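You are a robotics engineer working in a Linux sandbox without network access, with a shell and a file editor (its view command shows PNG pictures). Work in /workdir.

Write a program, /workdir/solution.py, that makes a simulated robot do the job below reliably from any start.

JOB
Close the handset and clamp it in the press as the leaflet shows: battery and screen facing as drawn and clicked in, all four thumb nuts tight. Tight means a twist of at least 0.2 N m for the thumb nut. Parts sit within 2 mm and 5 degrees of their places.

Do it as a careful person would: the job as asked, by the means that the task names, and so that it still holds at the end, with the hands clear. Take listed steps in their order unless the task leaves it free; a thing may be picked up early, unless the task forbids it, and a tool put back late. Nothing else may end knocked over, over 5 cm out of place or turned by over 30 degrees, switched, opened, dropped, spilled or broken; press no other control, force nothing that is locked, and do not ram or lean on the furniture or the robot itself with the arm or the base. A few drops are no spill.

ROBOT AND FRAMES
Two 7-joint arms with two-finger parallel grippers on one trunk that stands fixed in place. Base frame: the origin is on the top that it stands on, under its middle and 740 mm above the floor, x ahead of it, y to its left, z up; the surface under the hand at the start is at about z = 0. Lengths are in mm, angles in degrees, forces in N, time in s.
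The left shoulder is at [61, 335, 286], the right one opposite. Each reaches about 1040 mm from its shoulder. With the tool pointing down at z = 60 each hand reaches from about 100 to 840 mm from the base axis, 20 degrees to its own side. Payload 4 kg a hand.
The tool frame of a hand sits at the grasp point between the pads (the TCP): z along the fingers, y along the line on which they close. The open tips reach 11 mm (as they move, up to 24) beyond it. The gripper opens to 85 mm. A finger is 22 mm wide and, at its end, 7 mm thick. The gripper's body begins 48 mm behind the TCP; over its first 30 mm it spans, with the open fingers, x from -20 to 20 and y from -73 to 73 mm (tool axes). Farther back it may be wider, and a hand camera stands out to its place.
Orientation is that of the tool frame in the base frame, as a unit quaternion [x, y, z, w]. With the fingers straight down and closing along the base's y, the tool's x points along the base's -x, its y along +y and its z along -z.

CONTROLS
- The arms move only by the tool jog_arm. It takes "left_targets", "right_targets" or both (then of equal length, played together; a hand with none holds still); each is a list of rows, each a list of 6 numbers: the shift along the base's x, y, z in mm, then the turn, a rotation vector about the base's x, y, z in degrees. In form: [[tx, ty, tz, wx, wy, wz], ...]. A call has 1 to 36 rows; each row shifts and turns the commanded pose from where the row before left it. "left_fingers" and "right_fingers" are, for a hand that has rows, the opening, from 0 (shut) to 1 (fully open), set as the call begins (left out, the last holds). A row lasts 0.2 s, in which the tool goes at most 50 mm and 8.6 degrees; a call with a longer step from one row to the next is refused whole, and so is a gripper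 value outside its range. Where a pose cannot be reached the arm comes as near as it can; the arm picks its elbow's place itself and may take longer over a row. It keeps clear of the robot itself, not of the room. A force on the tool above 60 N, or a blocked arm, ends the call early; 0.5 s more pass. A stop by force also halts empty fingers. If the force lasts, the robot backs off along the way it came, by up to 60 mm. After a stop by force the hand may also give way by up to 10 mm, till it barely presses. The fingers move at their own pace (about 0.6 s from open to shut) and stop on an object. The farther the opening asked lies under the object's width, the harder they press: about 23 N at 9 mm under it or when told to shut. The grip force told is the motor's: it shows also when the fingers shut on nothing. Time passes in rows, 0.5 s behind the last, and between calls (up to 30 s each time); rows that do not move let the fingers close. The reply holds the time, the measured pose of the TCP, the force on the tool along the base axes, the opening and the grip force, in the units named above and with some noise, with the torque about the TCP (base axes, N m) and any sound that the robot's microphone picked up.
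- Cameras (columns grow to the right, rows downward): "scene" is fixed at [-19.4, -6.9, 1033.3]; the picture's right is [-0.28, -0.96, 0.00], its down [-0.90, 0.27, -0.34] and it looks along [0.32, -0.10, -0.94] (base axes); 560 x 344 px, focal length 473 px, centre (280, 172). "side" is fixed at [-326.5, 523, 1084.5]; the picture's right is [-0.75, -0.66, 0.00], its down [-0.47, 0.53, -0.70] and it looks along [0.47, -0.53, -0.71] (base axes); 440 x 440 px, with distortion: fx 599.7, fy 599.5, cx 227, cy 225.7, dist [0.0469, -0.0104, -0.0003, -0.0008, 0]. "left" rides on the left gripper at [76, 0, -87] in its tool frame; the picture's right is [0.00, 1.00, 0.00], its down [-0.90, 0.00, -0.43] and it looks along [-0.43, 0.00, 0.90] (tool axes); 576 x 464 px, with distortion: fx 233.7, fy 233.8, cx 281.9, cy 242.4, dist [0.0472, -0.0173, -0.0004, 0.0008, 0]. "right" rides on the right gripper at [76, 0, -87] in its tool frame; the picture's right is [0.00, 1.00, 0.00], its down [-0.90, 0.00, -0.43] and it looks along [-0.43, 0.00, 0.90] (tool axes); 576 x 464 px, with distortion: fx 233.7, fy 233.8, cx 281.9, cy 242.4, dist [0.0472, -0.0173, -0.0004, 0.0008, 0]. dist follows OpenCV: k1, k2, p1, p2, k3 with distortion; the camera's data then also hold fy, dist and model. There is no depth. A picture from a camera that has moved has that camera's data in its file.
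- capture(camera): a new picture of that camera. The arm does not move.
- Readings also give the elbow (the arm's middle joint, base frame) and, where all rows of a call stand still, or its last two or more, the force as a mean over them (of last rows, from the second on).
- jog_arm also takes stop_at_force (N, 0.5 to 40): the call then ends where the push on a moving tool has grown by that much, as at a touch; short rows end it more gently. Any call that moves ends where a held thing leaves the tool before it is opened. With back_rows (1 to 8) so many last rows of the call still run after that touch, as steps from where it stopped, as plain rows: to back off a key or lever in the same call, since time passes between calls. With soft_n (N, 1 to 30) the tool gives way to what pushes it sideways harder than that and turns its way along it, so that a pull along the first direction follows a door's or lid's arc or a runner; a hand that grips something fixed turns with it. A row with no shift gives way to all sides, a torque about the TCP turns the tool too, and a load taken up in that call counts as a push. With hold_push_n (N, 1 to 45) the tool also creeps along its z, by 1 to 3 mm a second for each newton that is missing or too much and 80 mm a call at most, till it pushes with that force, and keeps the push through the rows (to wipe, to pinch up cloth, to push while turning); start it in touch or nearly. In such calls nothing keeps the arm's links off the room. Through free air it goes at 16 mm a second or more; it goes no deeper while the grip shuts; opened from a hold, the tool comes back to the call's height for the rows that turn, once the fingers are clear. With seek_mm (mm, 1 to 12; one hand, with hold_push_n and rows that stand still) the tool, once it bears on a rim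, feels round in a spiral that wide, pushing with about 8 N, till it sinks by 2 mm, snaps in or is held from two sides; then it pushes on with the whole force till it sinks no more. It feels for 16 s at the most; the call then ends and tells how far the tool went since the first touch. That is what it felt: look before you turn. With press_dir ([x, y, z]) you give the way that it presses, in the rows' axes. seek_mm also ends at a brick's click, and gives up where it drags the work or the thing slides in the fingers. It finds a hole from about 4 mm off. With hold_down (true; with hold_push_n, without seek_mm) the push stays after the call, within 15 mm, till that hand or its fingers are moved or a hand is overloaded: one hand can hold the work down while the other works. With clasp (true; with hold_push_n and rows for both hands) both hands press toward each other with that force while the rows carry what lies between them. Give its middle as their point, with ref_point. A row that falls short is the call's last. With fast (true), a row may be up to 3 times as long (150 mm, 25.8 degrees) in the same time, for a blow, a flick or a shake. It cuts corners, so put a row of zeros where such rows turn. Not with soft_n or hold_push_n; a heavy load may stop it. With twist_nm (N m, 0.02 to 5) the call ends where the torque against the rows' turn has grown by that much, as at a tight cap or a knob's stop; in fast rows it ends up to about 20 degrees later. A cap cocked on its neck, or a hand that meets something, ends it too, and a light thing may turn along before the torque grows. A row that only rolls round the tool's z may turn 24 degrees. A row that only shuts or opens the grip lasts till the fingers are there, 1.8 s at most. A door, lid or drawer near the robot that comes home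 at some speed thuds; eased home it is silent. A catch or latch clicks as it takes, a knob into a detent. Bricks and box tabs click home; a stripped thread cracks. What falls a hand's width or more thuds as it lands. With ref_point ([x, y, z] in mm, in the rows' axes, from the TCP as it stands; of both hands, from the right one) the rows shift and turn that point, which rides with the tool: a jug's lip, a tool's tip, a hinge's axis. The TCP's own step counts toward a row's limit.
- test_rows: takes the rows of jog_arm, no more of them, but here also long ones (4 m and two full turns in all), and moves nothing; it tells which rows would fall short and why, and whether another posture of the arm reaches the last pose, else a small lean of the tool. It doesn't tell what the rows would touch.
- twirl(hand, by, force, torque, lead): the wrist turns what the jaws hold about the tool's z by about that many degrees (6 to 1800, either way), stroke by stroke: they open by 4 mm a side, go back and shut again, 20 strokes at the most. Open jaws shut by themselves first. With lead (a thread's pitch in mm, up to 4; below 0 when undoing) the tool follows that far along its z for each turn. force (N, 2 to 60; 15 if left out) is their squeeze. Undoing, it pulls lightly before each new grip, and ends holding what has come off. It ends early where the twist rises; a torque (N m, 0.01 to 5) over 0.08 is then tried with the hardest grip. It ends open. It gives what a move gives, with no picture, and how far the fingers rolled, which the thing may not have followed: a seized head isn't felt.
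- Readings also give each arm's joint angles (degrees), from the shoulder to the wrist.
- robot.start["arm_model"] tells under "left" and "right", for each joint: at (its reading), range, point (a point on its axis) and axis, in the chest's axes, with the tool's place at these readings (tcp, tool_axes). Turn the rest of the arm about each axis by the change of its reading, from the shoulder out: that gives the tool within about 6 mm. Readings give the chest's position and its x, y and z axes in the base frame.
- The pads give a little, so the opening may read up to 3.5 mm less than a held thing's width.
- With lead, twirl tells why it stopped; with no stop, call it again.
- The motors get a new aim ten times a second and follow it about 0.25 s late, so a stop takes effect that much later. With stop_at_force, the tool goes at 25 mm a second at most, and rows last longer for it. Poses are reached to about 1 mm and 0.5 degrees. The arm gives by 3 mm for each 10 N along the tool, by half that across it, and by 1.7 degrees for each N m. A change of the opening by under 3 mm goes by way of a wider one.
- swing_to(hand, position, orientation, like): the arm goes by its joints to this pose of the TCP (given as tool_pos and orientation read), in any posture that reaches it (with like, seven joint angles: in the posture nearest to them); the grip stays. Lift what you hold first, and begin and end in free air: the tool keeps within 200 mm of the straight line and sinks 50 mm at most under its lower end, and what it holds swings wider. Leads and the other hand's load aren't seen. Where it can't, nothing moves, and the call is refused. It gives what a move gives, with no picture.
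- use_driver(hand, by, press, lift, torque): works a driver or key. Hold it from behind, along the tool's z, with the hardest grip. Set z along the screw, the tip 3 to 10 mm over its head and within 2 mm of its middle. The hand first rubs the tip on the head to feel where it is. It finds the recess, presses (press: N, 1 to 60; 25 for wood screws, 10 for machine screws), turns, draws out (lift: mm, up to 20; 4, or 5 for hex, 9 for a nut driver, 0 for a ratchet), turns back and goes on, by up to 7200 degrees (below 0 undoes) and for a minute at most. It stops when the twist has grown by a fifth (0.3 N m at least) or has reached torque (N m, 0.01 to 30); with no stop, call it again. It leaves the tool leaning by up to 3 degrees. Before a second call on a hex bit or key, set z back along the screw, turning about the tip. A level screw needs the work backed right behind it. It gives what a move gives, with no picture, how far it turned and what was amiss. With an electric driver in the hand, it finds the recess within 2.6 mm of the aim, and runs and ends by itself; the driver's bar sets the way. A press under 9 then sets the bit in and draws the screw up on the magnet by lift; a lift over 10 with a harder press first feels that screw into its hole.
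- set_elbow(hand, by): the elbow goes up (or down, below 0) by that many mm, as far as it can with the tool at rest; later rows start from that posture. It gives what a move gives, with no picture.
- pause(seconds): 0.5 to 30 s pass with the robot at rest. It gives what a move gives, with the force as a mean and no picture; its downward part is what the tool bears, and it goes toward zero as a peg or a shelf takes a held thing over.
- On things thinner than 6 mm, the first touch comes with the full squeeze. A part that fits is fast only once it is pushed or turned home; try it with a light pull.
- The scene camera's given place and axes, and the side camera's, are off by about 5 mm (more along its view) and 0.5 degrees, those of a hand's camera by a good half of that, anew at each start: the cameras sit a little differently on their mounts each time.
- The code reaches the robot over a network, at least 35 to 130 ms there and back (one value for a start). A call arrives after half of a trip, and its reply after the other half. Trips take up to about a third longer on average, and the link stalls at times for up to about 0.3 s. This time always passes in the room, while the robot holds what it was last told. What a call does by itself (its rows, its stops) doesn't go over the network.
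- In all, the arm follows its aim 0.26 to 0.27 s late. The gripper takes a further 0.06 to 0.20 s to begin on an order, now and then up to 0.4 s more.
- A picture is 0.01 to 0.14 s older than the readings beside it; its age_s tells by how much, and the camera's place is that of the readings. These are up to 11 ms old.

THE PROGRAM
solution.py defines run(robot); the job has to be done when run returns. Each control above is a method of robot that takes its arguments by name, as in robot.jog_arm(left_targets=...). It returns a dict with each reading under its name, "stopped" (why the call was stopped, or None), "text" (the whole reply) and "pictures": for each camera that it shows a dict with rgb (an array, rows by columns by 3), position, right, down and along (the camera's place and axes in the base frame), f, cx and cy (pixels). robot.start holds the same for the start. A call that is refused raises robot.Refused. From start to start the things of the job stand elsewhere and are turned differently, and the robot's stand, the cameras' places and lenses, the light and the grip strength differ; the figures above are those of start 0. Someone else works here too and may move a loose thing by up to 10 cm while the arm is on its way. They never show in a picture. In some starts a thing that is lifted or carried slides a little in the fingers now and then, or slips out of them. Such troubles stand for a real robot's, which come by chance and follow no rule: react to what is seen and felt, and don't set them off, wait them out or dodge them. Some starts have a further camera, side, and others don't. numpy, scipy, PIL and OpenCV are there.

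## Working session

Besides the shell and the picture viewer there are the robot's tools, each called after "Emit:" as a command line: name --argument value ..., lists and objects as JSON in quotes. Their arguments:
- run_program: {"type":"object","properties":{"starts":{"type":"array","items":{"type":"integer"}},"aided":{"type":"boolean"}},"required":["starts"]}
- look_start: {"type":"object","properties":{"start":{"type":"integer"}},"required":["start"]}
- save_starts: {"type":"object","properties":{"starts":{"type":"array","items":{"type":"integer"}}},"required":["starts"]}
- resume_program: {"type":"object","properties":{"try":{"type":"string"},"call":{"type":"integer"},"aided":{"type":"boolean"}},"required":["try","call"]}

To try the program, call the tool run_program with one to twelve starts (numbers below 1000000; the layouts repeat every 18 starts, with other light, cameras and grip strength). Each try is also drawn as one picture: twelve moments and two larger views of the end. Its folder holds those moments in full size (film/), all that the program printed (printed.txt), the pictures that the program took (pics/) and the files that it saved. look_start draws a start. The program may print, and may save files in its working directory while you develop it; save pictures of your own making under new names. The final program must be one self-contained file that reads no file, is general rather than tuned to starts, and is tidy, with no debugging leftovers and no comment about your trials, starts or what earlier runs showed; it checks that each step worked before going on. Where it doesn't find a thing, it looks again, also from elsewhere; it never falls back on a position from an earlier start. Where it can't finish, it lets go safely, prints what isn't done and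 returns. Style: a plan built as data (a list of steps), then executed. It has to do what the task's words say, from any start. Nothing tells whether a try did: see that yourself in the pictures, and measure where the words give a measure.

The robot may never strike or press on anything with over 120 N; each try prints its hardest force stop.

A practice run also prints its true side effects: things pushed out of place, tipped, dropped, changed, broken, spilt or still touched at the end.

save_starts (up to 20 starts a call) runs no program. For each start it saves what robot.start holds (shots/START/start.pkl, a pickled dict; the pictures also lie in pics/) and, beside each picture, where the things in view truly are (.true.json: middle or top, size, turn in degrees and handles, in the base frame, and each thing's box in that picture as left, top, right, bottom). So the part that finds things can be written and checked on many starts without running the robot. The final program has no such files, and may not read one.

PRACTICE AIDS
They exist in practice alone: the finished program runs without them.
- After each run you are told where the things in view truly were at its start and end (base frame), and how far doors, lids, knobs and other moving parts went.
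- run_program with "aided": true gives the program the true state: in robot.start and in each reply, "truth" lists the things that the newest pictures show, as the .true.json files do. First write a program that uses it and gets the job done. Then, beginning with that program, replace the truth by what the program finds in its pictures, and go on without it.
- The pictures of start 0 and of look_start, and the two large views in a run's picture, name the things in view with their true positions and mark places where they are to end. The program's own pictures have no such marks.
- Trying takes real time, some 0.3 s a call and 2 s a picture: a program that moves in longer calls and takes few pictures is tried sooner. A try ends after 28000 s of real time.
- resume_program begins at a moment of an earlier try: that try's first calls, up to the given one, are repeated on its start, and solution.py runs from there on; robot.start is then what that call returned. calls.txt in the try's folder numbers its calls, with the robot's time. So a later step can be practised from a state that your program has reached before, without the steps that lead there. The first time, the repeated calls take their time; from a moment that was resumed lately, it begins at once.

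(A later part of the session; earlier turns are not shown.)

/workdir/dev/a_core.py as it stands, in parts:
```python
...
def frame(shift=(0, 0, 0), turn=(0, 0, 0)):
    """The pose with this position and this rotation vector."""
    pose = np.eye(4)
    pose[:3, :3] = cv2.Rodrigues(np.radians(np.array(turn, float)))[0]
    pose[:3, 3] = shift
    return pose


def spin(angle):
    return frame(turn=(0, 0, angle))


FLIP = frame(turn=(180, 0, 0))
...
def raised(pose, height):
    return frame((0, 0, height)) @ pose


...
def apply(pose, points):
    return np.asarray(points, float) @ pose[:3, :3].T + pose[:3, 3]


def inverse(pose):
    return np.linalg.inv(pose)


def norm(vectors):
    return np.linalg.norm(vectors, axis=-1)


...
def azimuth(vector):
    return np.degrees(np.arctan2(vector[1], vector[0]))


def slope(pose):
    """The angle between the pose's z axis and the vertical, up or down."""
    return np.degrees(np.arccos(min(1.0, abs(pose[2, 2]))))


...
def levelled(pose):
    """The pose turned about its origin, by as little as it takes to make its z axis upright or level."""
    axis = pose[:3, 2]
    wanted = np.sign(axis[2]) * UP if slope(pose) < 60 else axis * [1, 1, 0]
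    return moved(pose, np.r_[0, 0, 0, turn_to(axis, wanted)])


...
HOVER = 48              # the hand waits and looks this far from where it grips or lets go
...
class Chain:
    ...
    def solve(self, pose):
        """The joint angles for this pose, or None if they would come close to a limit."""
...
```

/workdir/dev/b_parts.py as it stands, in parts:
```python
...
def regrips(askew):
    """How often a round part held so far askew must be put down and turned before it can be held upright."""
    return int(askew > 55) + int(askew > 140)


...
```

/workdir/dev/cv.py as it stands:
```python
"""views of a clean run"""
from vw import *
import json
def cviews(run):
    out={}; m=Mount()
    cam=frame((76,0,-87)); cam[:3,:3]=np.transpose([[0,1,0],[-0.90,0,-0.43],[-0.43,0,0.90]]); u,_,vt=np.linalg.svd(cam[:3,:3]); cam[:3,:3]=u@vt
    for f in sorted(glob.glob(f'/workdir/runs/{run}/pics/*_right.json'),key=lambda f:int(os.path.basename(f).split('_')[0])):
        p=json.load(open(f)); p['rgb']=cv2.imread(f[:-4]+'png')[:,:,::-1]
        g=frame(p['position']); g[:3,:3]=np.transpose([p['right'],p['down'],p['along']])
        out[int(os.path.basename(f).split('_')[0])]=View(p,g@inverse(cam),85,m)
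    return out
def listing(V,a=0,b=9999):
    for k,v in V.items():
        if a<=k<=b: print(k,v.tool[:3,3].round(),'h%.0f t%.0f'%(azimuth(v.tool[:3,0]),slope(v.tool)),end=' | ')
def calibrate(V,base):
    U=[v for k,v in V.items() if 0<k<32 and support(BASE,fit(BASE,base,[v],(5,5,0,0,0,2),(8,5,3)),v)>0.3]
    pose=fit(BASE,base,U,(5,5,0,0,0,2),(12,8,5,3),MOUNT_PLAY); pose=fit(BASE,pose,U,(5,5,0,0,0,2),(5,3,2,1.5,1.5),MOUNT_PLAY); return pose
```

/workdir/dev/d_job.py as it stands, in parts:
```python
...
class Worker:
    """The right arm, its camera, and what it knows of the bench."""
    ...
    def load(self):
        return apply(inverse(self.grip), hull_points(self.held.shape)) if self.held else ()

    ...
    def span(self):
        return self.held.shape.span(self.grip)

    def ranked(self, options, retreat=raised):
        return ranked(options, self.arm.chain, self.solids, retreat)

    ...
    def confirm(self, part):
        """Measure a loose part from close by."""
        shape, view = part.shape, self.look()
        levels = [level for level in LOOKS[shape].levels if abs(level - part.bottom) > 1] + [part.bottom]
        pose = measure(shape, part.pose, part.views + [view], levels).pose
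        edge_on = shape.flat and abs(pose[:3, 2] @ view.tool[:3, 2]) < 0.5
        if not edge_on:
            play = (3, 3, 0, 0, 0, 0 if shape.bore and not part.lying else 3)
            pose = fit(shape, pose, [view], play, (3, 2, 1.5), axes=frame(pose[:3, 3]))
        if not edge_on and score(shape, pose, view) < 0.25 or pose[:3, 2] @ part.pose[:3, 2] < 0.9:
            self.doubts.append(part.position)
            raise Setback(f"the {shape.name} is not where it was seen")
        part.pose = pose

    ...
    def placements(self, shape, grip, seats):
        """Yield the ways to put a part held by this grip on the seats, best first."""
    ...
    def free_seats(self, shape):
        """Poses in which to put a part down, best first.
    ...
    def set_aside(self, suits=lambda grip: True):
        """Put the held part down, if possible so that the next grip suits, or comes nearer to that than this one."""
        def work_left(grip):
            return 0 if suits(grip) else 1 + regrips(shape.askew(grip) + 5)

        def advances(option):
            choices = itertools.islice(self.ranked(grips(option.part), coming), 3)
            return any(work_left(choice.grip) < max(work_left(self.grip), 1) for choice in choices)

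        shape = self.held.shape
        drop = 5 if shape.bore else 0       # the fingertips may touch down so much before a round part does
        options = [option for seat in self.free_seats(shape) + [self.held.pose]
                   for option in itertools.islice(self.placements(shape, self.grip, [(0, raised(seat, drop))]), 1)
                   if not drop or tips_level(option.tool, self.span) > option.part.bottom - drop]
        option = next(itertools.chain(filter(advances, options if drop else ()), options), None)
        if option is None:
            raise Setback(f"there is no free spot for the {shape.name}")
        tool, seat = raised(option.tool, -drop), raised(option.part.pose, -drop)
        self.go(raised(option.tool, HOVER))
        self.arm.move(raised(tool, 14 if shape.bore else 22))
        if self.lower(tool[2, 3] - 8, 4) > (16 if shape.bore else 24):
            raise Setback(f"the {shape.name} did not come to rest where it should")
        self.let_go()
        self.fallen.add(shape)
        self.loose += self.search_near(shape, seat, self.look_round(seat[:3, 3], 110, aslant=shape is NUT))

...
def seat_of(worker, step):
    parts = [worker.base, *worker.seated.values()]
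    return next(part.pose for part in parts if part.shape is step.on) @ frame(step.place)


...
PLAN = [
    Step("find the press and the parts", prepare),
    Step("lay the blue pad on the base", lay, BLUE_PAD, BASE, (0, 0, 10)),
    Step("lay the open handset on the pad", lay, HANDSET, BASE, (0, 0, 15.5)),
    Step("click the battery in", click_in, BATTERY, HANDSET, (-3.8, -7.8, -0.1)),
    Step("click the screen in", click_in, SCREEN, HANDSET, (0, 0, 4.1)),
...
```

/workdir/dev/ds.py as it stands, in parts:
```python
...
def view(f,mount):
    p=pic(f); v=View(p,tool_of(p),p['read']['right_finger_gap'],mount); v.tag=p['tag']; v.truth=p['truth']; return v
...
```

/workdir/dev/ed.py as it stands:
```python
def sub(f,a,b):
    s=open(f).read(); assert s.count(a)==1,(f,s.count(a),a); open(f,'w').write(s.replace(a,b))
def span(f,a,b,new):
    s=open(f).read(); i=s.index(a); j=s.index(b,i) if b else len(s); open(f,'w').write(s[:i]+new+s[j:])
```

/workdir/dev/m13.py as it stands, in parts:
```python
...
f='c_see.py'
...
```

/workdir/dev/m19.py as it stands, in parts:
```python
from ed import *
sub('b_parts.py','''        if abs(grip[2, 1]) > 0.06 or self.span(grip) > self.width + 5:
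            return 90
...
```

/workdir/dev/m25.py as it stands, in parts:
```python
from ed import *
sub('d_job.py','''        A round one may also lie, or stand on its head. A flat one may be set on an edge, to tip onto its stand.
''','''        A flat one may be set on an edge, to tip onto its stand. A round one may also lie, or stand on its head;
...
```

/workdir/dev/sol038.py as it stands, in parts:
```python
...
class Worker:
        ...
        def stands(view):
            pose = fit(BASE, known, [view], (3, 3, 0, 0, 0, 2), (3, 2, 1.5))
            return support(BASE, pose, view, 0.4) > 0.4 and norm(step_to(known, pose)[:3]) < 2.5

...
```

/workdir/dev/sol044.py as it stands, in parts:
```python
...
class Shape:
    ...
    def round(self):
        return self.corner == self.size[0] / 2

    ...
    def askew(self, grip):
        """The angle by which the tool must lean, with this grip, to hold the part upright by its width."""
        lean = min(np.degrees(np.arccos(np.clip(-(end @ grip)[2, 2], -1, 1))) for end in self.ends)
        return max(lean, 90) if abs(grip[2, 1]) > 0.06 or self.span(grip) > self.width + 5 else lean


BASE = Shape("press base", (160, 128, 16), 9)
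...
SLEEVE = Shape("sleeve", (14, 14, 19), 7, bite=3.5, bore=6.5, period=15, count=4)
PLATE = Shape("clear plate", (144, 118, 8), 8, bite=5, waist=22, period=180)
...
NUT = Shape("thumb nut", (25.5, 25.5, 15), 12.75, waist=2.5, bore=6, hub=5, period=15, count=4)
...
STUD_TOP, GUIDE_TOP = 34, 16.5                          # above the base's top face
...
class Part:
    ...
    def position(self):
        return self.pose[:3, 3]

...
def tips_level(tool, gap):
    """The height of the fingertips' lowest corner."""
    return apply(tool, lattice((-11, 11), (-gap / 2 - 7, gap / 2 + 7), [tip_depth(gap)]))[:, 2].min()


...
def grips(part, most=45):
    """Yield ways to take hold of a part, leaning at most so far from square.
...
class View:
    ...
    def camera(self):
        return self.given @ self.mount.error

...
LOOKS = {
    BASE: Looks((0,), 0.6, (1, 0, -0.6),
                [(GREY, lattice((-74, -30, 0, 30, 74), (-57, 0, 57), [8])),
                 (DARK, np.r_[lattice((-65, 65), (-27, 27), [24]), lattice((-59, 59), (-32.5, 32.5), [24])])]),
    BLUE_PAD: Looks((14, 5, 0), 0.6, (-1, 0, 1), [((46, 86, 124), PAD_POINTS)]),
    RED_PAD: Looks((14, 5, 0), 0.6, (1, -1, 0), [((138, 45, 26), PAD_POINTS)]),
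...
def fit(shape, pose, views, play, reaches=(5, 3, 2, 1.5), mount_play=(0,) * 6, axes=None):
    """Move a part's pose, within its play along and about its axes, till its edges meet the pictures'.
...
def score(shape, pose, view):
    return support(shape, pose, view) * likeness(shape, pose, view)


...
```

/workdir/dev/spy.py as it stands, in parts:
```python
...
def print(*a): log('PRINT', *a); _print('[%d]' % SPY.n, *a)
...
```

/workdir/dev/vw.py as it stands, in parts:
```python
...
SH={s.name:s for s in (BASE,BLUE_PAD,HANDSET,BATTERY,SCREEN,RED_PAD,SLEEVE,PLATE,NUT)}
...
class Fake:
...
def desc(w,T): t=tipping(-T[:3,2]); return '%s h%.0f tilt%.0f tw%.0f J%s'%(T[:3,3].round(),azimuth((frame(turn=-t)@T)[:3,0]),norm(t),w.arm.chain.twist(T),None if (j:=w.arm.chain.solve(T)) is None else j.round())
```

View /workdir/dev/a.png

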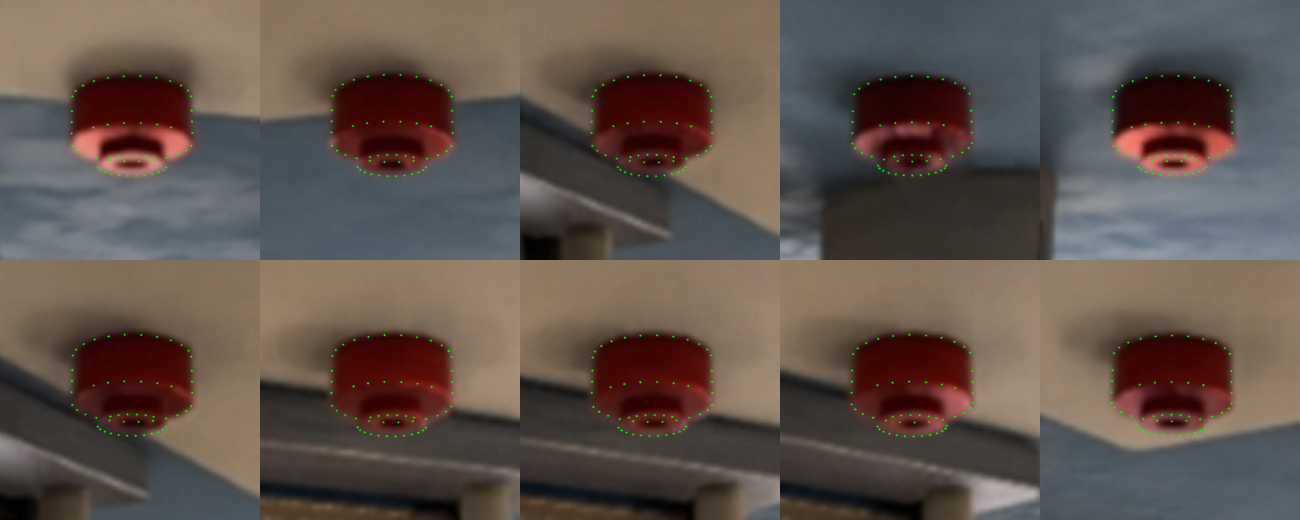

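```bash
cd /workdir/dev; cat > m26.py <<'E'
from ed import *
span('d_job.py','''        edge_on = shape.flat and''','''            self.doubts.append(part.position)''','''        sight = view.camera[:3, 3] - pose[:3, 3]
        edge_on = shape.flat and abs(pose[:3, 2] @ view.tool[:3, 2]) < 0.5
        if not edge_on:     # a picture from low down does not tell the range
            play = (3 * (sight[2] > 0.55 * norm(sight)), 3, 0, 0, 0, 0 if shape.bore and not part.lying else 3)
            pose = fit(shape, pose, [view], play, (3, 2, 1.5), axes=frame(pose[:3, 3]) @ spin(azimuth(sight)))
        seen = edge_on or score(shape, pose, view) > min(0.25, 0.7 * LOOKS[shape].least)
        if not seen or pose[:3, 2] @ part.pose[:3, 2] < 0.9:
''')
E
PYTHONPATH=. python m26.py; cat > q4.py <<'E'
"""plan the righting of a nut on every layout, without the robot"""
from cv import *
from multiprocessing import Pool
class Stop(Exception): pass
def build(s):
    run={int(d.split('start')[1])%18:d.split('/')[-1] for d in sorted(glob.glob('/workdir/runs/04[12]_start*'))}[s]
    S=[pickle.load(open(f,'rb')) for f in sorted(glob.glob(f'/workdir/runs/{run}/state*.pkl'),key=lambda f:int(f.split('state')[-1][:-4]))][1]
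    w=Worker(Fake(run)); w.base=Part(BASE,S['base'][1]); L=[Part(SH[n],p) for n,p in S['loose']]
    w.stands={p.shape:levelled(p.pose) for p in L if p.shape.flat}
    for st in PLAN[1:11]: w.seated[st.place]=Part(st.shape,seat_of(w,st))
    w.spots=[p for sh in (SLEEVE,PLATE) for p in L if p.shape is sh and slope(p.pose)<1 and p.bottom<7]; N=[p for p in L if p.shape is NUT]
    w.spots+=[p for p in N[:1] if slope(p.pose)<1]; return w,N[1:]
def one(a):
    s,kind=a; w,others=build(s); rng=np.random.default_rng(s); t=time.time(); out=[]
    at=w.spots[-1].position[:2]+rng.uniform(-15,15,2); z=w.spots[-1].bottom
    pose=frame((*at,z+7.5))@FLIP if kind=='flip' else frame((*at,z+12.75))@spin(rng.uniform(0,360))@frame(turn=(0,90,0))
    seat=seat_of(w,PLAN[11]); seat[2,3]=w.deck+STUD_TOP-1+7.5
    suits=lambda g: NUT.askew(g)<=6 and next(w.placements(NUT,g,[(0,seat)]),None)
    part=Part(NUT,pose)
    for _ in range(5):
        w.loose=others+[part]; w.held=None; o=next(w.ranked(grips(part),coming),None)
        if o is None: out.append('NOGRIP'); break
        out.append('%.0f'%NUT.askew(o.grip))
        if suits(o.grip): out.append('ok'); break
        w.loose=list(others); w.held,w.grip=part,o.grip; got=[]
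        def go(p,gap=None): got.append(raised(p,-HOVER-5)@inverse(w.grip)); raise Stop
        w.go=go
        try: w.set_aside(suits)
        except Stop: part=Part(NUT,got[0]); out.append('>%s'%part.position.round().astype(int).tolist())
        except Setback as e: out.append('NOSPOT'); break
    return '%2d %s %s: %s %.0fs'%(s,kind,at.round(),' '.join(out),time.time()-t)
if __name__=='__main__':
    for x in Pool(2).imap(one,[(s,k) for s in range(18) for k in sys.argv[1:]]): print(x,flush=True)
E
timeout 560 python q4.py flip lie
```

```text
 0 flip [173. -91.]: 135 >[426, 28, 27] 55 >[286, -304, 18] 45 >[447, -417, 8] 0 ok 11s
 0 lie [173. -91.]: 70 >[262, -195, 18] 45 >[447, -417, 8] 0 ok 7s
 1 flip [ 417. -165.]: 135 >[285, 71, 27] 55 >[140, -22, 22] 0 ok 9s
 1 lie [ 417. -165.]: 76 >[220, -403, 18] 45 >[417, -179, 8] 0 ok 7s
 2 flip [178. -87.]: 135 >[428, 15, 27] 55 >[346, -384, 18] 45 >[346, -384, 18] 45 >[346, -384, 18] 45 >[346, -384, 18] 88s
 2 lie [178. -87.]: 45 >[466, -101, 8] 0 ok 5s
 3 flip [124. -95.]: 135 >[281, 105, 27] 45 >[424, -290, 12] 0 ok 8s
 3 lie [124. -95.]: 92 >[155, -233, 13] 45 >[424, -290, 12] 0 ok 7s
 4 flip [ 309. -283.]: 135 >[385, 32, 27] 76 >[295, -284, 18] 45 >[423, -290, 12] 0 ok 12s
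 4 lie [ 309. -283.]: 45 >[423, -290, 12] 0 ok 5s
 5 flip [ 118. -109.]: 135 >[226, 69, 27] 55 >[226, 69, 22] 0 ok 9s
 5 lie [ 118. -109.]: 45 >[409, -85, 8] 0 ok 4s
 6 flip [118. -52.]: 135 >[229, 105, 27] 55 >[229, 15, 22] 0 ok 9s
 6 lie [118. -52.]: 99 >[229, 15, 27] 45 >[412, -374, 12] 0 ok 8s
 7 flip [ 180. -448.]: 135 >[392, -684, 18] 45 >[148, -616, 13] 55 >[265, -275, 22] 9 >[465, -383, 8] 0 ok 34s
 7 lie [ 180. -448.]: 45 >[465, -383, 8] 0 ok 4s
 8 flip [476.   5.]: 135 >[254, 91, 27] 45 >[367, -329, 12] 0 ok 8s
 8 lie [476.   5.]: 45 >[367, -329, 13] 0 ok 4s
 9 flip [431. -79.]: 135 >[206, 69, 27] 45 >[433, -138, 14] 0 ok 9s
 9 lie [431. -79.]: 55 >[269, -227, 18] 45 >[433, -138, 14] 0 ok 7s
10 flip [ 270. -162.]: 135 >[280, 66, 27] 45 >[424, -239, 12] 0 ok 9s
10 lie [ 270. -162.]: 45 >[424, -239, 12] 0 ok 5s
11 flip [ 406. -354.]: 135 >[240, 114, 27] 45 >[438, -201, 12] 0 ok 8s
11 lie [ 406. -354.]: 45 >[438, -201, 13] 0 ok 5s
12 flip [ 232. -162.]: 135 >[230, 83, 27] 45 >[476, -56, 8] 0 ok 7s
12 lie [ 232. -162.]: 55 >[224, -279, 18] 45 >[476, -56, 8] 0 ok 7s
13 flip [171. -74.]: 135 >[231, 65, 27] 55 >[231, 65, 22] 0 ok 9s
13 lie [171. -74.]: 85 >[105, -164, 13] 45 >[362, -313, 12] 0 ok 8s
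14 flip [ 239. -257.]: 135 >[422, 22, 27] 76 >[205, -389, 18] 45 >[390, -300, 12] 0 ok 11s
14 lie [ 239. -257.]: 104 >[229, -252, 18] 45 >[390, -300, 12] 0 ok 8s
15 flip [ 220. -325.]: 135 >[409, -436, 18] 55 >[189, -81, 22] 0 ok 9s
15 lie [ 220. -325.]: 95 >[256, -411, 18] 45 >[455, -203, 8] 0 ok 9s
16 flip [ 305. -512.]: 135 >[418, -647, 18] 55 >[237, -261, 22] 14 >[451, -360, 8] 0 ok 17s
16 lie [ 305. -512.]: 81 >[185, -608, 13] 45 >[451, -360, 8] 0 ok 7s
17 flip [ 296. -279.]: 135 >[399, 28, 27] 76 >[149, -171, 13] 45 >[170, -276, 13] 45 >[424, -281, 12] 0 ok 41s
17 lie [ 296. -279.]: 92 >[149, -171, 13] 45 >[170, -276, 13] 45 >[424, -281, 12] 0 ok 38s
```

```bash
cd /workdir/dev; cat > q5.py <<'E'
from q4 import *
w,others=build(2); print([ (p.shape.name,p.position.round()) for p in others+w.spots],{k.name:p[:2,3].round() for k,p in w.stands.items()})
for yaw in (0,30,60,90):
    part=Part(NUT,frame((346,-384,17.75))@spin(yaw)@frame(turn=(0,90,0))); w.loose=others+[part]; w.held=None
    o=next(w.ranked(grips(part),coming)); print(yaw,NUT.askew(o.grip).round(),desc(w,o.tool),apply(inverse(o.grip),[0,0,2.5]).round(1),round(o.bite,1))
    w.loose=list(others); w.held,w.grip=part,o.grip
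    for seat in w.free_seats(NUT):
        if seat[2,2]>0.9:
            P=list(w.placements(NUT,w.grip,[(0,raised(seat,5))])); tool=seat@w.grip
            n=sum(w.arm.chain.solve(seat@spin(a)@w.grip) is not None for a in range(0,360,15))
            print('    ',seat[:3,3].round(),len(P),'solvable',n,'tips %.1f'%(tips_level(tool,25.5)-Part(NUT,seat).bottom))
    if yaw==30: break
E
python q5.py
```

```text
[('thumb nut', array([ 241., -293.,   12.])), ('thumb nut', array([ 153., -235.,    8.])), ('thumb nut', array([ 118., -103.,    8.])), ('sleeve', array([ 346., -384.,   14.])), ('sleeve', array([ 466., -101.,   10.])), ('sleeve', array([231., -89.,  10.])), ('sleeve', array([ 188., -135.,   10.])), ('clear plate', array([ 424., -290.,    9.])), ('thumb nut', array([185., -81.,   8.]))] {'blue pad': array([280.,  16.]), 'open handset': array([428.,  15.]), 'battery': array([354., 181.]), 'screen': array([281., 105.]), 'red pad': array([428., 105.])}
0 45.0 [ 357. -388.   34.] h-174 tilt47 tw-161 J[ -13.   58.    0.   89.   -1.   80. -160.] [-6.1  0.  17.9] 5.9
     [ 346. -384.   12.] 10 solvable 17 tips -6.3
     [ 466. -101.    8.] 2 solvable 22 tips -6.3
     [231. -89.   8.] 2 solvable 17 tips -6.3
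     [ 188. -135.    8.] 6 solvable 15 tips -6.3
     [ 424. -290.   12.] 8 solvable 18 tips -6.3
     [185. -81.   8.] 4 solvable 16 tips -6.3
     [280.  16.  22.] 0 solvable 19 tips -6.3
     [428.  15.  22.] 0 solvable 17 tips -6.3
     [281. 105.  22.] 0 solvable 19 tips -6.3
     [428. 105.  22.] 0 solvable 14 tips -6.3
30 45.0 [ 363. -374.   30.] h30 tilt45 tw22 J[ 7. 55.  0. 96. 17. 72. 11.] [-3.3 -0.  20.5] 3.3
     [ 346. -384.   12.] 0 solvable 1 tips 2.2
     [ 466. -101.    8.] 2 solvable 14 tips 2.2
     [231. -89.   8.] 0 solvable 1 tips 2.2
     [ 188. -135.    8.] 0 solvable 0 tips 2.2
     [ 424. -290.   12.] 9 solvable 9 tips 2.2
     [185. -81.   8.] 0 solvable 0 tips 2.2
     [280.  16.  22.] 11 solvable 11 tips 2.2
     [428.  15.  22.] 12 solvable 16 tips 2.2
     [281. 105.  22.] 14 solvable 17 tips 2.2
     [428. 105.  22.] 12 solvable 14 tips 2.2
```

```bash
cd /workdir/dev; cat > m27.py <<'E'
from ed import *
sub('d_job.py','drop = 5 if shape.bore','drop = 7 if shape.bore')
sub('d_job.py','''        options = [option for seat in self.free_seats(shape) + [self.held.pose]
                   for option in itertools.islice(self.placements(shape, self.grip, [(0, raised(seat, drop))]), 1)
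                   if not drop or tips_level(option.tool, self.span) > option.part.bottom - drop]
''','''        options = [option._replace(part=Part(shape, raised(option.part.pose, -drop)))
                   for seat in self.free_seats(shape) + [self.held.pose]
                   for option in itertools.islice(self.placements(shape, self.grip, [(0, raised(seat, drop))]), 1)
                   if not drop or tips_level(option.tool, self.span) > option.part.bottom - drop]
''')
sub('d_job.py','tool, seat = raised(option.tool, -drop), raised(option.part.pose, -drop)','tool, seat = raised(option.tool, -drop), option.part.pose')
sub('q4.py','-HOVER-5','-HOVER-7')
E
PYTHONPATH=. python m27.py; timeout 560 python q4.py flip lie
```

```text
 0 flip [173. -91.]: 135 >[279, 20, 27] 45 >[447, -417, 8] 0 ok 7s
 0 lie [173. -91.]: 70 >[262, -195, 18] 45 >[447, -417, 8] 0 ok 7s
 1 flip [ 417. -165.]: 135 >[79, -444, 13] 45 >[417, -179, 8] 0 ok 8s
 1 lie [ 417. -165.]: 76 >[220, -403, 18] 45 >[417, -179, 8] 0 ok 7s
 2 flip [178. -87.]: 135 >[280, 16, 27] 45 >[466, -101, 8] 0 ok 8s
 2 lie [178. -87.]: 45 >[466, -101, 8] 0 ok 6s
 3 flip [124. -95.]: 135 >[108, -161, 13] 45 >[424, -290, 12] 0 ok 9s
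 3 lie [124. -95.]: 92 >[155, -233, 13] 45 >[424, -290, 12] 0 ok 7s
 4 flip [ 309. -283.]: 135 >[238, 31, 27] 55 >[238, 31, 22] 0 ok 8s
 4 lie [ 309. -283.]: 45 >[423, -290, 12] 0 ok 4s
 5 flip [ 118. -109.]: 135 >[226, 69, 27] 55 >[226, 69, 22] 0 ok 9s
 5 lie [ 118. -109.]: 45 >[409, -85, 8] 0 ok 4s
 6 flip [118. -52.]: 135 >[229, 15, 27] 55 >[229, 15, 22] 0 ok 9s
 6 lie [118. -52.]: 99 >[229, 15, 27] 45 >[412, -374, 12] 0 ok 8s
 7 flip [ 180. -448.]: 135 >[148, -616, 13] 45 >[465, -383, 8] 0 ok 8s
 7 lie [ 180. -448.]: 45 >[465, -383, 8] 0 ok 5s
 8 flip [476.   5.]: 135 >[107, -198, 13] 45 >[367, -329, 12] 0 ok 7s
 8 lie [476.   5.]: 45 >[367, -329, 13] 0 ok 4s
 9 flip [431. -79.]: 135 >[20, -255, 13] 125 >[269, -227, 18] 45 >[433, -138, 14] 0 ok 14s
 9 lie [431. -79.]: 55 >[206, 69, 22] 0 ok 4s
10 flip [ 270. -162.]: 135 >[280, 66, 27] 45 >[424, -239, 12] 0 ok 8s
10 lie [ 270. -162.]: 45 >[424, -239, 12] 0 ok 4s
11 flip [ 406. -354.]: 135 >[108, -168, 13] 45 >[438, -201, 13] 0 ok 7s
11 lie [ 406. -354.]: 45 >[438, -201, 13] 0 ok 5s
12 flip [ 232. -162.]: 135 >[230, 83, 27] 45 >[476, -56, 8] 0 ok 7s
12 lie [ 232. -162.]: 55 >[230, 83, 22] 0 ok 4s
13 flip [171. -74.]: 135 >[105, -164, 13] 45 >[362, -313, 12] 0 ok 9s
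13 lie [171. -74.]: 85 >[105, -164, 13] 45 >[362, -313, 12] 0 ok 8s
14 flip [ 239. -257.]: 135 >[98, -137, 13] 45 >[390, -300, 12] 0 ok 8s
14 lie [ 239. -257.]: 104 >[229, -252, 18] 45 >[390, -300, 12] 0 ok 8s
15 flip [ 220. -325.]: 135 >[336, -76, 27] 45 >[455, -203, 8] 0 ok 8s
15 lie [ 220. -325.]: 95 >[256, -411, 18] 45 >[455, -203, 8] 0 ok 9s
16 flip [ 305. -512.]: 135 >[185, -608, 13] 45 >[451, -360, 8] 0 ok 8s
16 lie [ 305. -512.]: 81 >[185, -608, 13] 45 >[451, -360, 8] 0 ok 7s
17 flip [ 296. -279.]: 135 >[252, 39, 27] 55 >[252, 39, 22] 0 ok 8s
17 lie [ 296. -279.]: 92 >[170, -276, 13] 45 >[424, -281, 12] 0 ok 7s
```

```bash
cd /workdir/dev; cat > m28.py <<'E'
from ed import *
sub('d_job.py','regrips(shape.askew(grip) + 5)','regrips(shape.askew(grip))')
sub('b_parts.py','int(askew > 55) + int(askew > 140)','int(askew > 50) + int(askew > 140)')
E
PYTHONPATH=. python m28.py; timeout 560 python q4.py flip | cut -c1-110; cat drop.py drop1.py drop2.py; grep -c . ../runs/039_start3/log.txt
```

```text
 0 flip [173. -91.]: 135 >[279, 20, 27] 45 >[447, -417, 8] 0 ok 7s
 1 flip [ 417. -165.]: 135 >[79, -444, 13] 45 >[417, -179, 8] 0 ok 8s
 2 flip [178. -87.]: 135 >[280, 16, 27] 45 >[466, -101, 8] 0 ok 9s
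 3 flip [124. -95.]: 135 >[108, -161, 13] 45 >[424, -290, 12] 0 ok 8s
 4 flip [ 309. -283.]: 135 >[238, 31, 27] 45 >[423, -290, 13] 0 ok 8s
 5 flip [ 118. -109.]: 135 >[226, 69, 27] 45 >[409, -85, 8] 0 ok 8s
 6 flip [118. -52.]: 135 >[229, 15, 27] 45 >[412, -374, 12] 0 ok 8s
 7 flip [ 180. -448.]: 135 >[148, -616, 13] 45 >[465, -383, 8] 0 ok 8s
 8 flip [476.   5.]: 135 >[107, -198, 13] 45 >[367, -329, 12] 0 ok 8s
 9 flip [431. -79.]: 135 >[206, 69, 27] 45 >[433, -138, 14] 0 ok 10s
10 flip [ 270. -162.]: 135 >[280, 66, 27] 45 >[424, -239, 12] 0 ok 8s
11 flip [ 406. -354.]: 135 >[108, -168, 13] 45 >[438, -201, 13] 0 ok 7s
12 flip [ 232. -162.]: 135 >[230, 83, 27] 45 >[476, -56, 8] 0 ok 7s
13 flip [171. -74.]: 135 >[105, -164, 13] 45 >[362, -313, 12] 0 ok 9s
14 flip [ 239. -257.]: 135 >[98, -137, 13] 45 >[390, -300, 12] 0 ok 8s
15 flip [ 220. -325.]: 135 >[336, -76, 27] 45 >[455, -203, 8] 0 ok 8s
16 flip [ 305. -512.]: 135 >[185, -608, 13] 45 >[451, -360, 8] 0 ok 8s
17 flip [ 296. -279.]: 135 >[252, 39, 27] 45 >[424, -281, 12] 0 ok 7s
# ---- development: let go of each part once, somewhere on its way to the press
DROP = __SHAPES__
LAST = __LAST__
ATTEMPTS = 4
del PLAN[LAST:]
_travel = Arm.travel
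def travel(arm, goal, solids, gap=None, load=()):
    w = SPY.worker
    if w and w.held and w.held.shape in DROP and w.setbacks == 0 and SPY.tag.startswith('bring'):
        rng = np.random.default_rng(int(abs(arm.pose[:3, 3]).sum() * 1000))
        path = subdivided(arm.pose, arm.way(goal, solids, gap, load), 10)
        k = int(len(path) * min(1, rng.uniform(0.15, 1.1))); k = max(1, min(k, len(path)))
        at = moved(path[k - 1], np.r_[0, 0, 0, rng.normal(0, 6, 2), 0])
        arm.follow(path[:k][3::4] + [at]); width = w.held.shape.width
        arm.follow([path[min(k + 5, len(path) - 1)], path[min(k + 5, len(path) - 1)]], gap=width + 8); arm.fingers(width - 6)
        log('DROPPED', w.held.shape.name, 'at', at[:3, 3] - w.base.position * [1, 1, 0])
        raise Setback('test drop')
    return _travel(arm, goal, solids, gap, load)
Arm.travel = travel
_check = Worker.check_press
def check_press(w):
    _check(w)
    if w.fell_at is not None and SPY.truth:
        for t in SPY.truth:
            if NAMES.get(t['name']) is STEP.shape and not (STEP.shape.bore and norm(np.array(t['centre'][:2]) - w.fell_at[:2]) > 100 and not t.get('tilt')): log('LANDED', t['name'], np.array(t['centre']) - w.base.position * [1, 1, 0], 'tilt', t.get('tilt'), 'yaw', t['yaw'])
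Worker.check_press = check_press
_carry2 = carry_out
def carry_out(worker, step):
    global STEP
    STEP = step
    return _carry2(worker, step)
_print = lambda *a: None
# ---- development: let go of each part once, somewhere on its way to the press
DROP = ()
LAST = 15
ATTEMPTS = 4
del PLAN[LAST:]
_travel = Arm.travel
def travel(arm, goal, solids, gap=None, load=()):
    w = SPY.worker
    if w and w.held and w.held.shape in DROP and w.setbacks == 0 and SPY.tag.startswith('bring'):
        rng = np.random.default_rng(int(abs(arm.pose[:3, 3]).sum() * 1000))
        path = subdivided(arm.pose, arm.way(goal, solids, gap, load), 10)
        k = int(len(path) * min(1, rng.uniform(0.15, 1.1))); k = max(1, min(k, len(path)))
        at = moved(path[k - 1], np.r_[0, 0, 0, rng.normal(0, 6, 2), 0])
        arm.follow(path[:k][3::4] + [at]); width = w.held.shape.width
        arm.follow([path[min(k + 5, len(path) - 1)], path[min(k + 5, len(path) - 1)]], gap=width + 8); arm.fingers(width - 6)
        log('DROPPED', w.held.shape.name, 'at', at[:3, 3] - w.base.position * [1, 1, 0])
        raise Setback('test drop')
    return _travel(arm, goal, solids, gap, load)
Arm.travel = travel
_check = Worker.check_press
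def check_press(w):
    _check(w)
    if w.fell_at is not None and SPY.truth:
        for t in SPY.truth:
            if NAMES.get(t['name']) is STEP.shape and not (STEP.shape.bore and norm(np.array(t['centre'][:2]) - w.fell_at[:2]) > 100 and not t.get('tilt')): log('LANDED', t['name'], np.array(t['centre']) - w.base.position * [1, 1, 0], 'tilt', t.get('tilt'), 'yaw', t['yaw'])
Worker.check_press = check_press
_carry2 = carry_out
def carry_out(worker, step):
    global STEP
    STEP = step
    return _carry2(worker, step)
_print = lambda *a: None
# no twirling in drop tests; either sleeves, or plate and nuts
_run2 = _run
def _run(robot):
    global DROP
    mode = int(abs(np.array(robot.start['right_tool_pos'])).sum() * 10 + abs(np.array(robot.start['right_contact_force'])).sum() * 10) % 2
    if mode: DROP = (SLEEVE,); del PLAN[10:]
    else:
        DROP = (PLATE, NUT)
        for k in range(12, 15): PLAN[k] = Step(PLAN[k].title, start_nut, NUT, BASE, PLAN[k].place)
    _run2(robot)
ATTEMPTS = 5
540
```

```bash
cd /workdir/dev; ls; cat mk.sh; cat drop.py; wc -l a_core.py b_parts.py c_see.py d_job.py; ls /workdir
```

```text
a.png
a_core.bak
a_core.py
a_core.v42
b.png
b_parts.bak
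b_parts.py
b_parts.v42
c.png
c1.py
c2.py
c3.py
c_see.bak
c_see.py
c_see.v42
cal005.npy
cals.pkl
cand
cv.py
d_job.bak
d_job.py
d_job.v42
data.py
dbg.py
drop.py
drop1.py
drop2.py
ds.py
e_survey.py
ed.py
falls.pkl
falls.py
k1.py
kin.py
lg.sh
lint.py
m1.py
m10.py
m11.py
m12.py
m13.py
m14.py
m15.py
m16.py
m17.py
m18.py
m19.py
m2.py
m20.py
m21.py
m22.py
m23.py
m24.py
m25.py
m26.py
m27.py
m28.py
m3.py
m4.py
m5.py
m6.py
m7.py
m8.py
m9.py
mk.sh
mkres.py
mont.py
moved.py
p1.py
p10.py
p11.py
p12.py
p13.py
p14.py
p15.py
p16.py
p17.py
p18.py
p19.py
p2.py
p20.py
p21.py
p22.py
p23.py
p24.py
p3.py
p4.py
p5.py
p6.py
p7.py
p8.py
p9.py
q1.py
q2.py
q3.py
q4.py
q5.py
sol038.py
sol044.py
spy.py
t1.py
t10.py
t11.py
t12.py
t13.py
t14.py
t15.py
t2.py
t3.py
t4.py
t5.py
t6.py
t7.py
t8.py
t9.py
tab.py
truth.py
vis0.py
vw.py
x1.py
xlib.py
#!/bin/bash
# mk.sh parts... -> solution.py
cd /workdir/dev; for f in "$@"; do cat $f.py; echo; echo; done > ../solution.py; python -m py_compile ../solution.py
# ---- development: let go of each part once, somewhere on its way to the press
DROP = __SHAPES__
LAST = __LAST__
ATTEMPTS = 4
del PLAN[LAST:]
_travel = Arm.travel
def travel(arm, goal, solids, gap=None, load=()):
    w = SPY.worker
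    if w and w.held and w.held.shape in DROP and w.setbacks == 0 and SPY.tag.startswith('bring'):
        rng = np.random.default_rng(int(abs(arm.pose[:3, 3]).sum() * 1000))
        path = subdivided(arm.pose, arm.way(goal, solids, gap, load), 10)
        k = int(len(path) * min(1, rng.uniform(0.15, 1.1))); k = max(1, min(k, len(path)))
        at = moved(path[k - 1], np.r_[0, 0, 0, rng.normal(0, 6, 2), 0])
        arm.follow(path[:k][3::4] + [at]); width = w.held.shape.width
        arm.follow([path[min(k + 5, len(path) - 1)], path[min(k + 5, len(path) - 1)]], gap=width + 8); arm.fingers(width - 6)
        log('DROPPED', w.held.shape.name, 'at', at[:3, 3] - w.base.position * [1, 1, 0])
        raise Setback('test drop')
    return _travel(arm, goal, solids, gap, load)
Arm.travel = travel
_check = Worker.check_press
def check_press(w):
    _check(w)
    if w.fell_at is not None and SPY.truth:
        for t in SPY.truth:
            if NAMES.get(t['name']) is STEP.shape and not (STEP.shape.bore and norm(np.array(t['centre'][:2]) - w.fell_at[:2]) > 100 and not t.get('tilt')): log('LANDED', t['name'], np.array(t['centre']) - w.base.position * [1, 1, 0], 'tilt', t.get('tilt'), 'yaw', t['yaw'])
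Worker.check_press = check_press
_carry2 = carry_out
def carry_out(worker, step):
    global STEP
    STEP = step
    return _carry2(worker, step)
_print = lambda *a: None
  405 a_core.py
  211 b_parts.py
  403 c_see.py
  624 d_job.py
 1643 total
__pycache__
dev
pics
runs
shots
solution.py
start0
```

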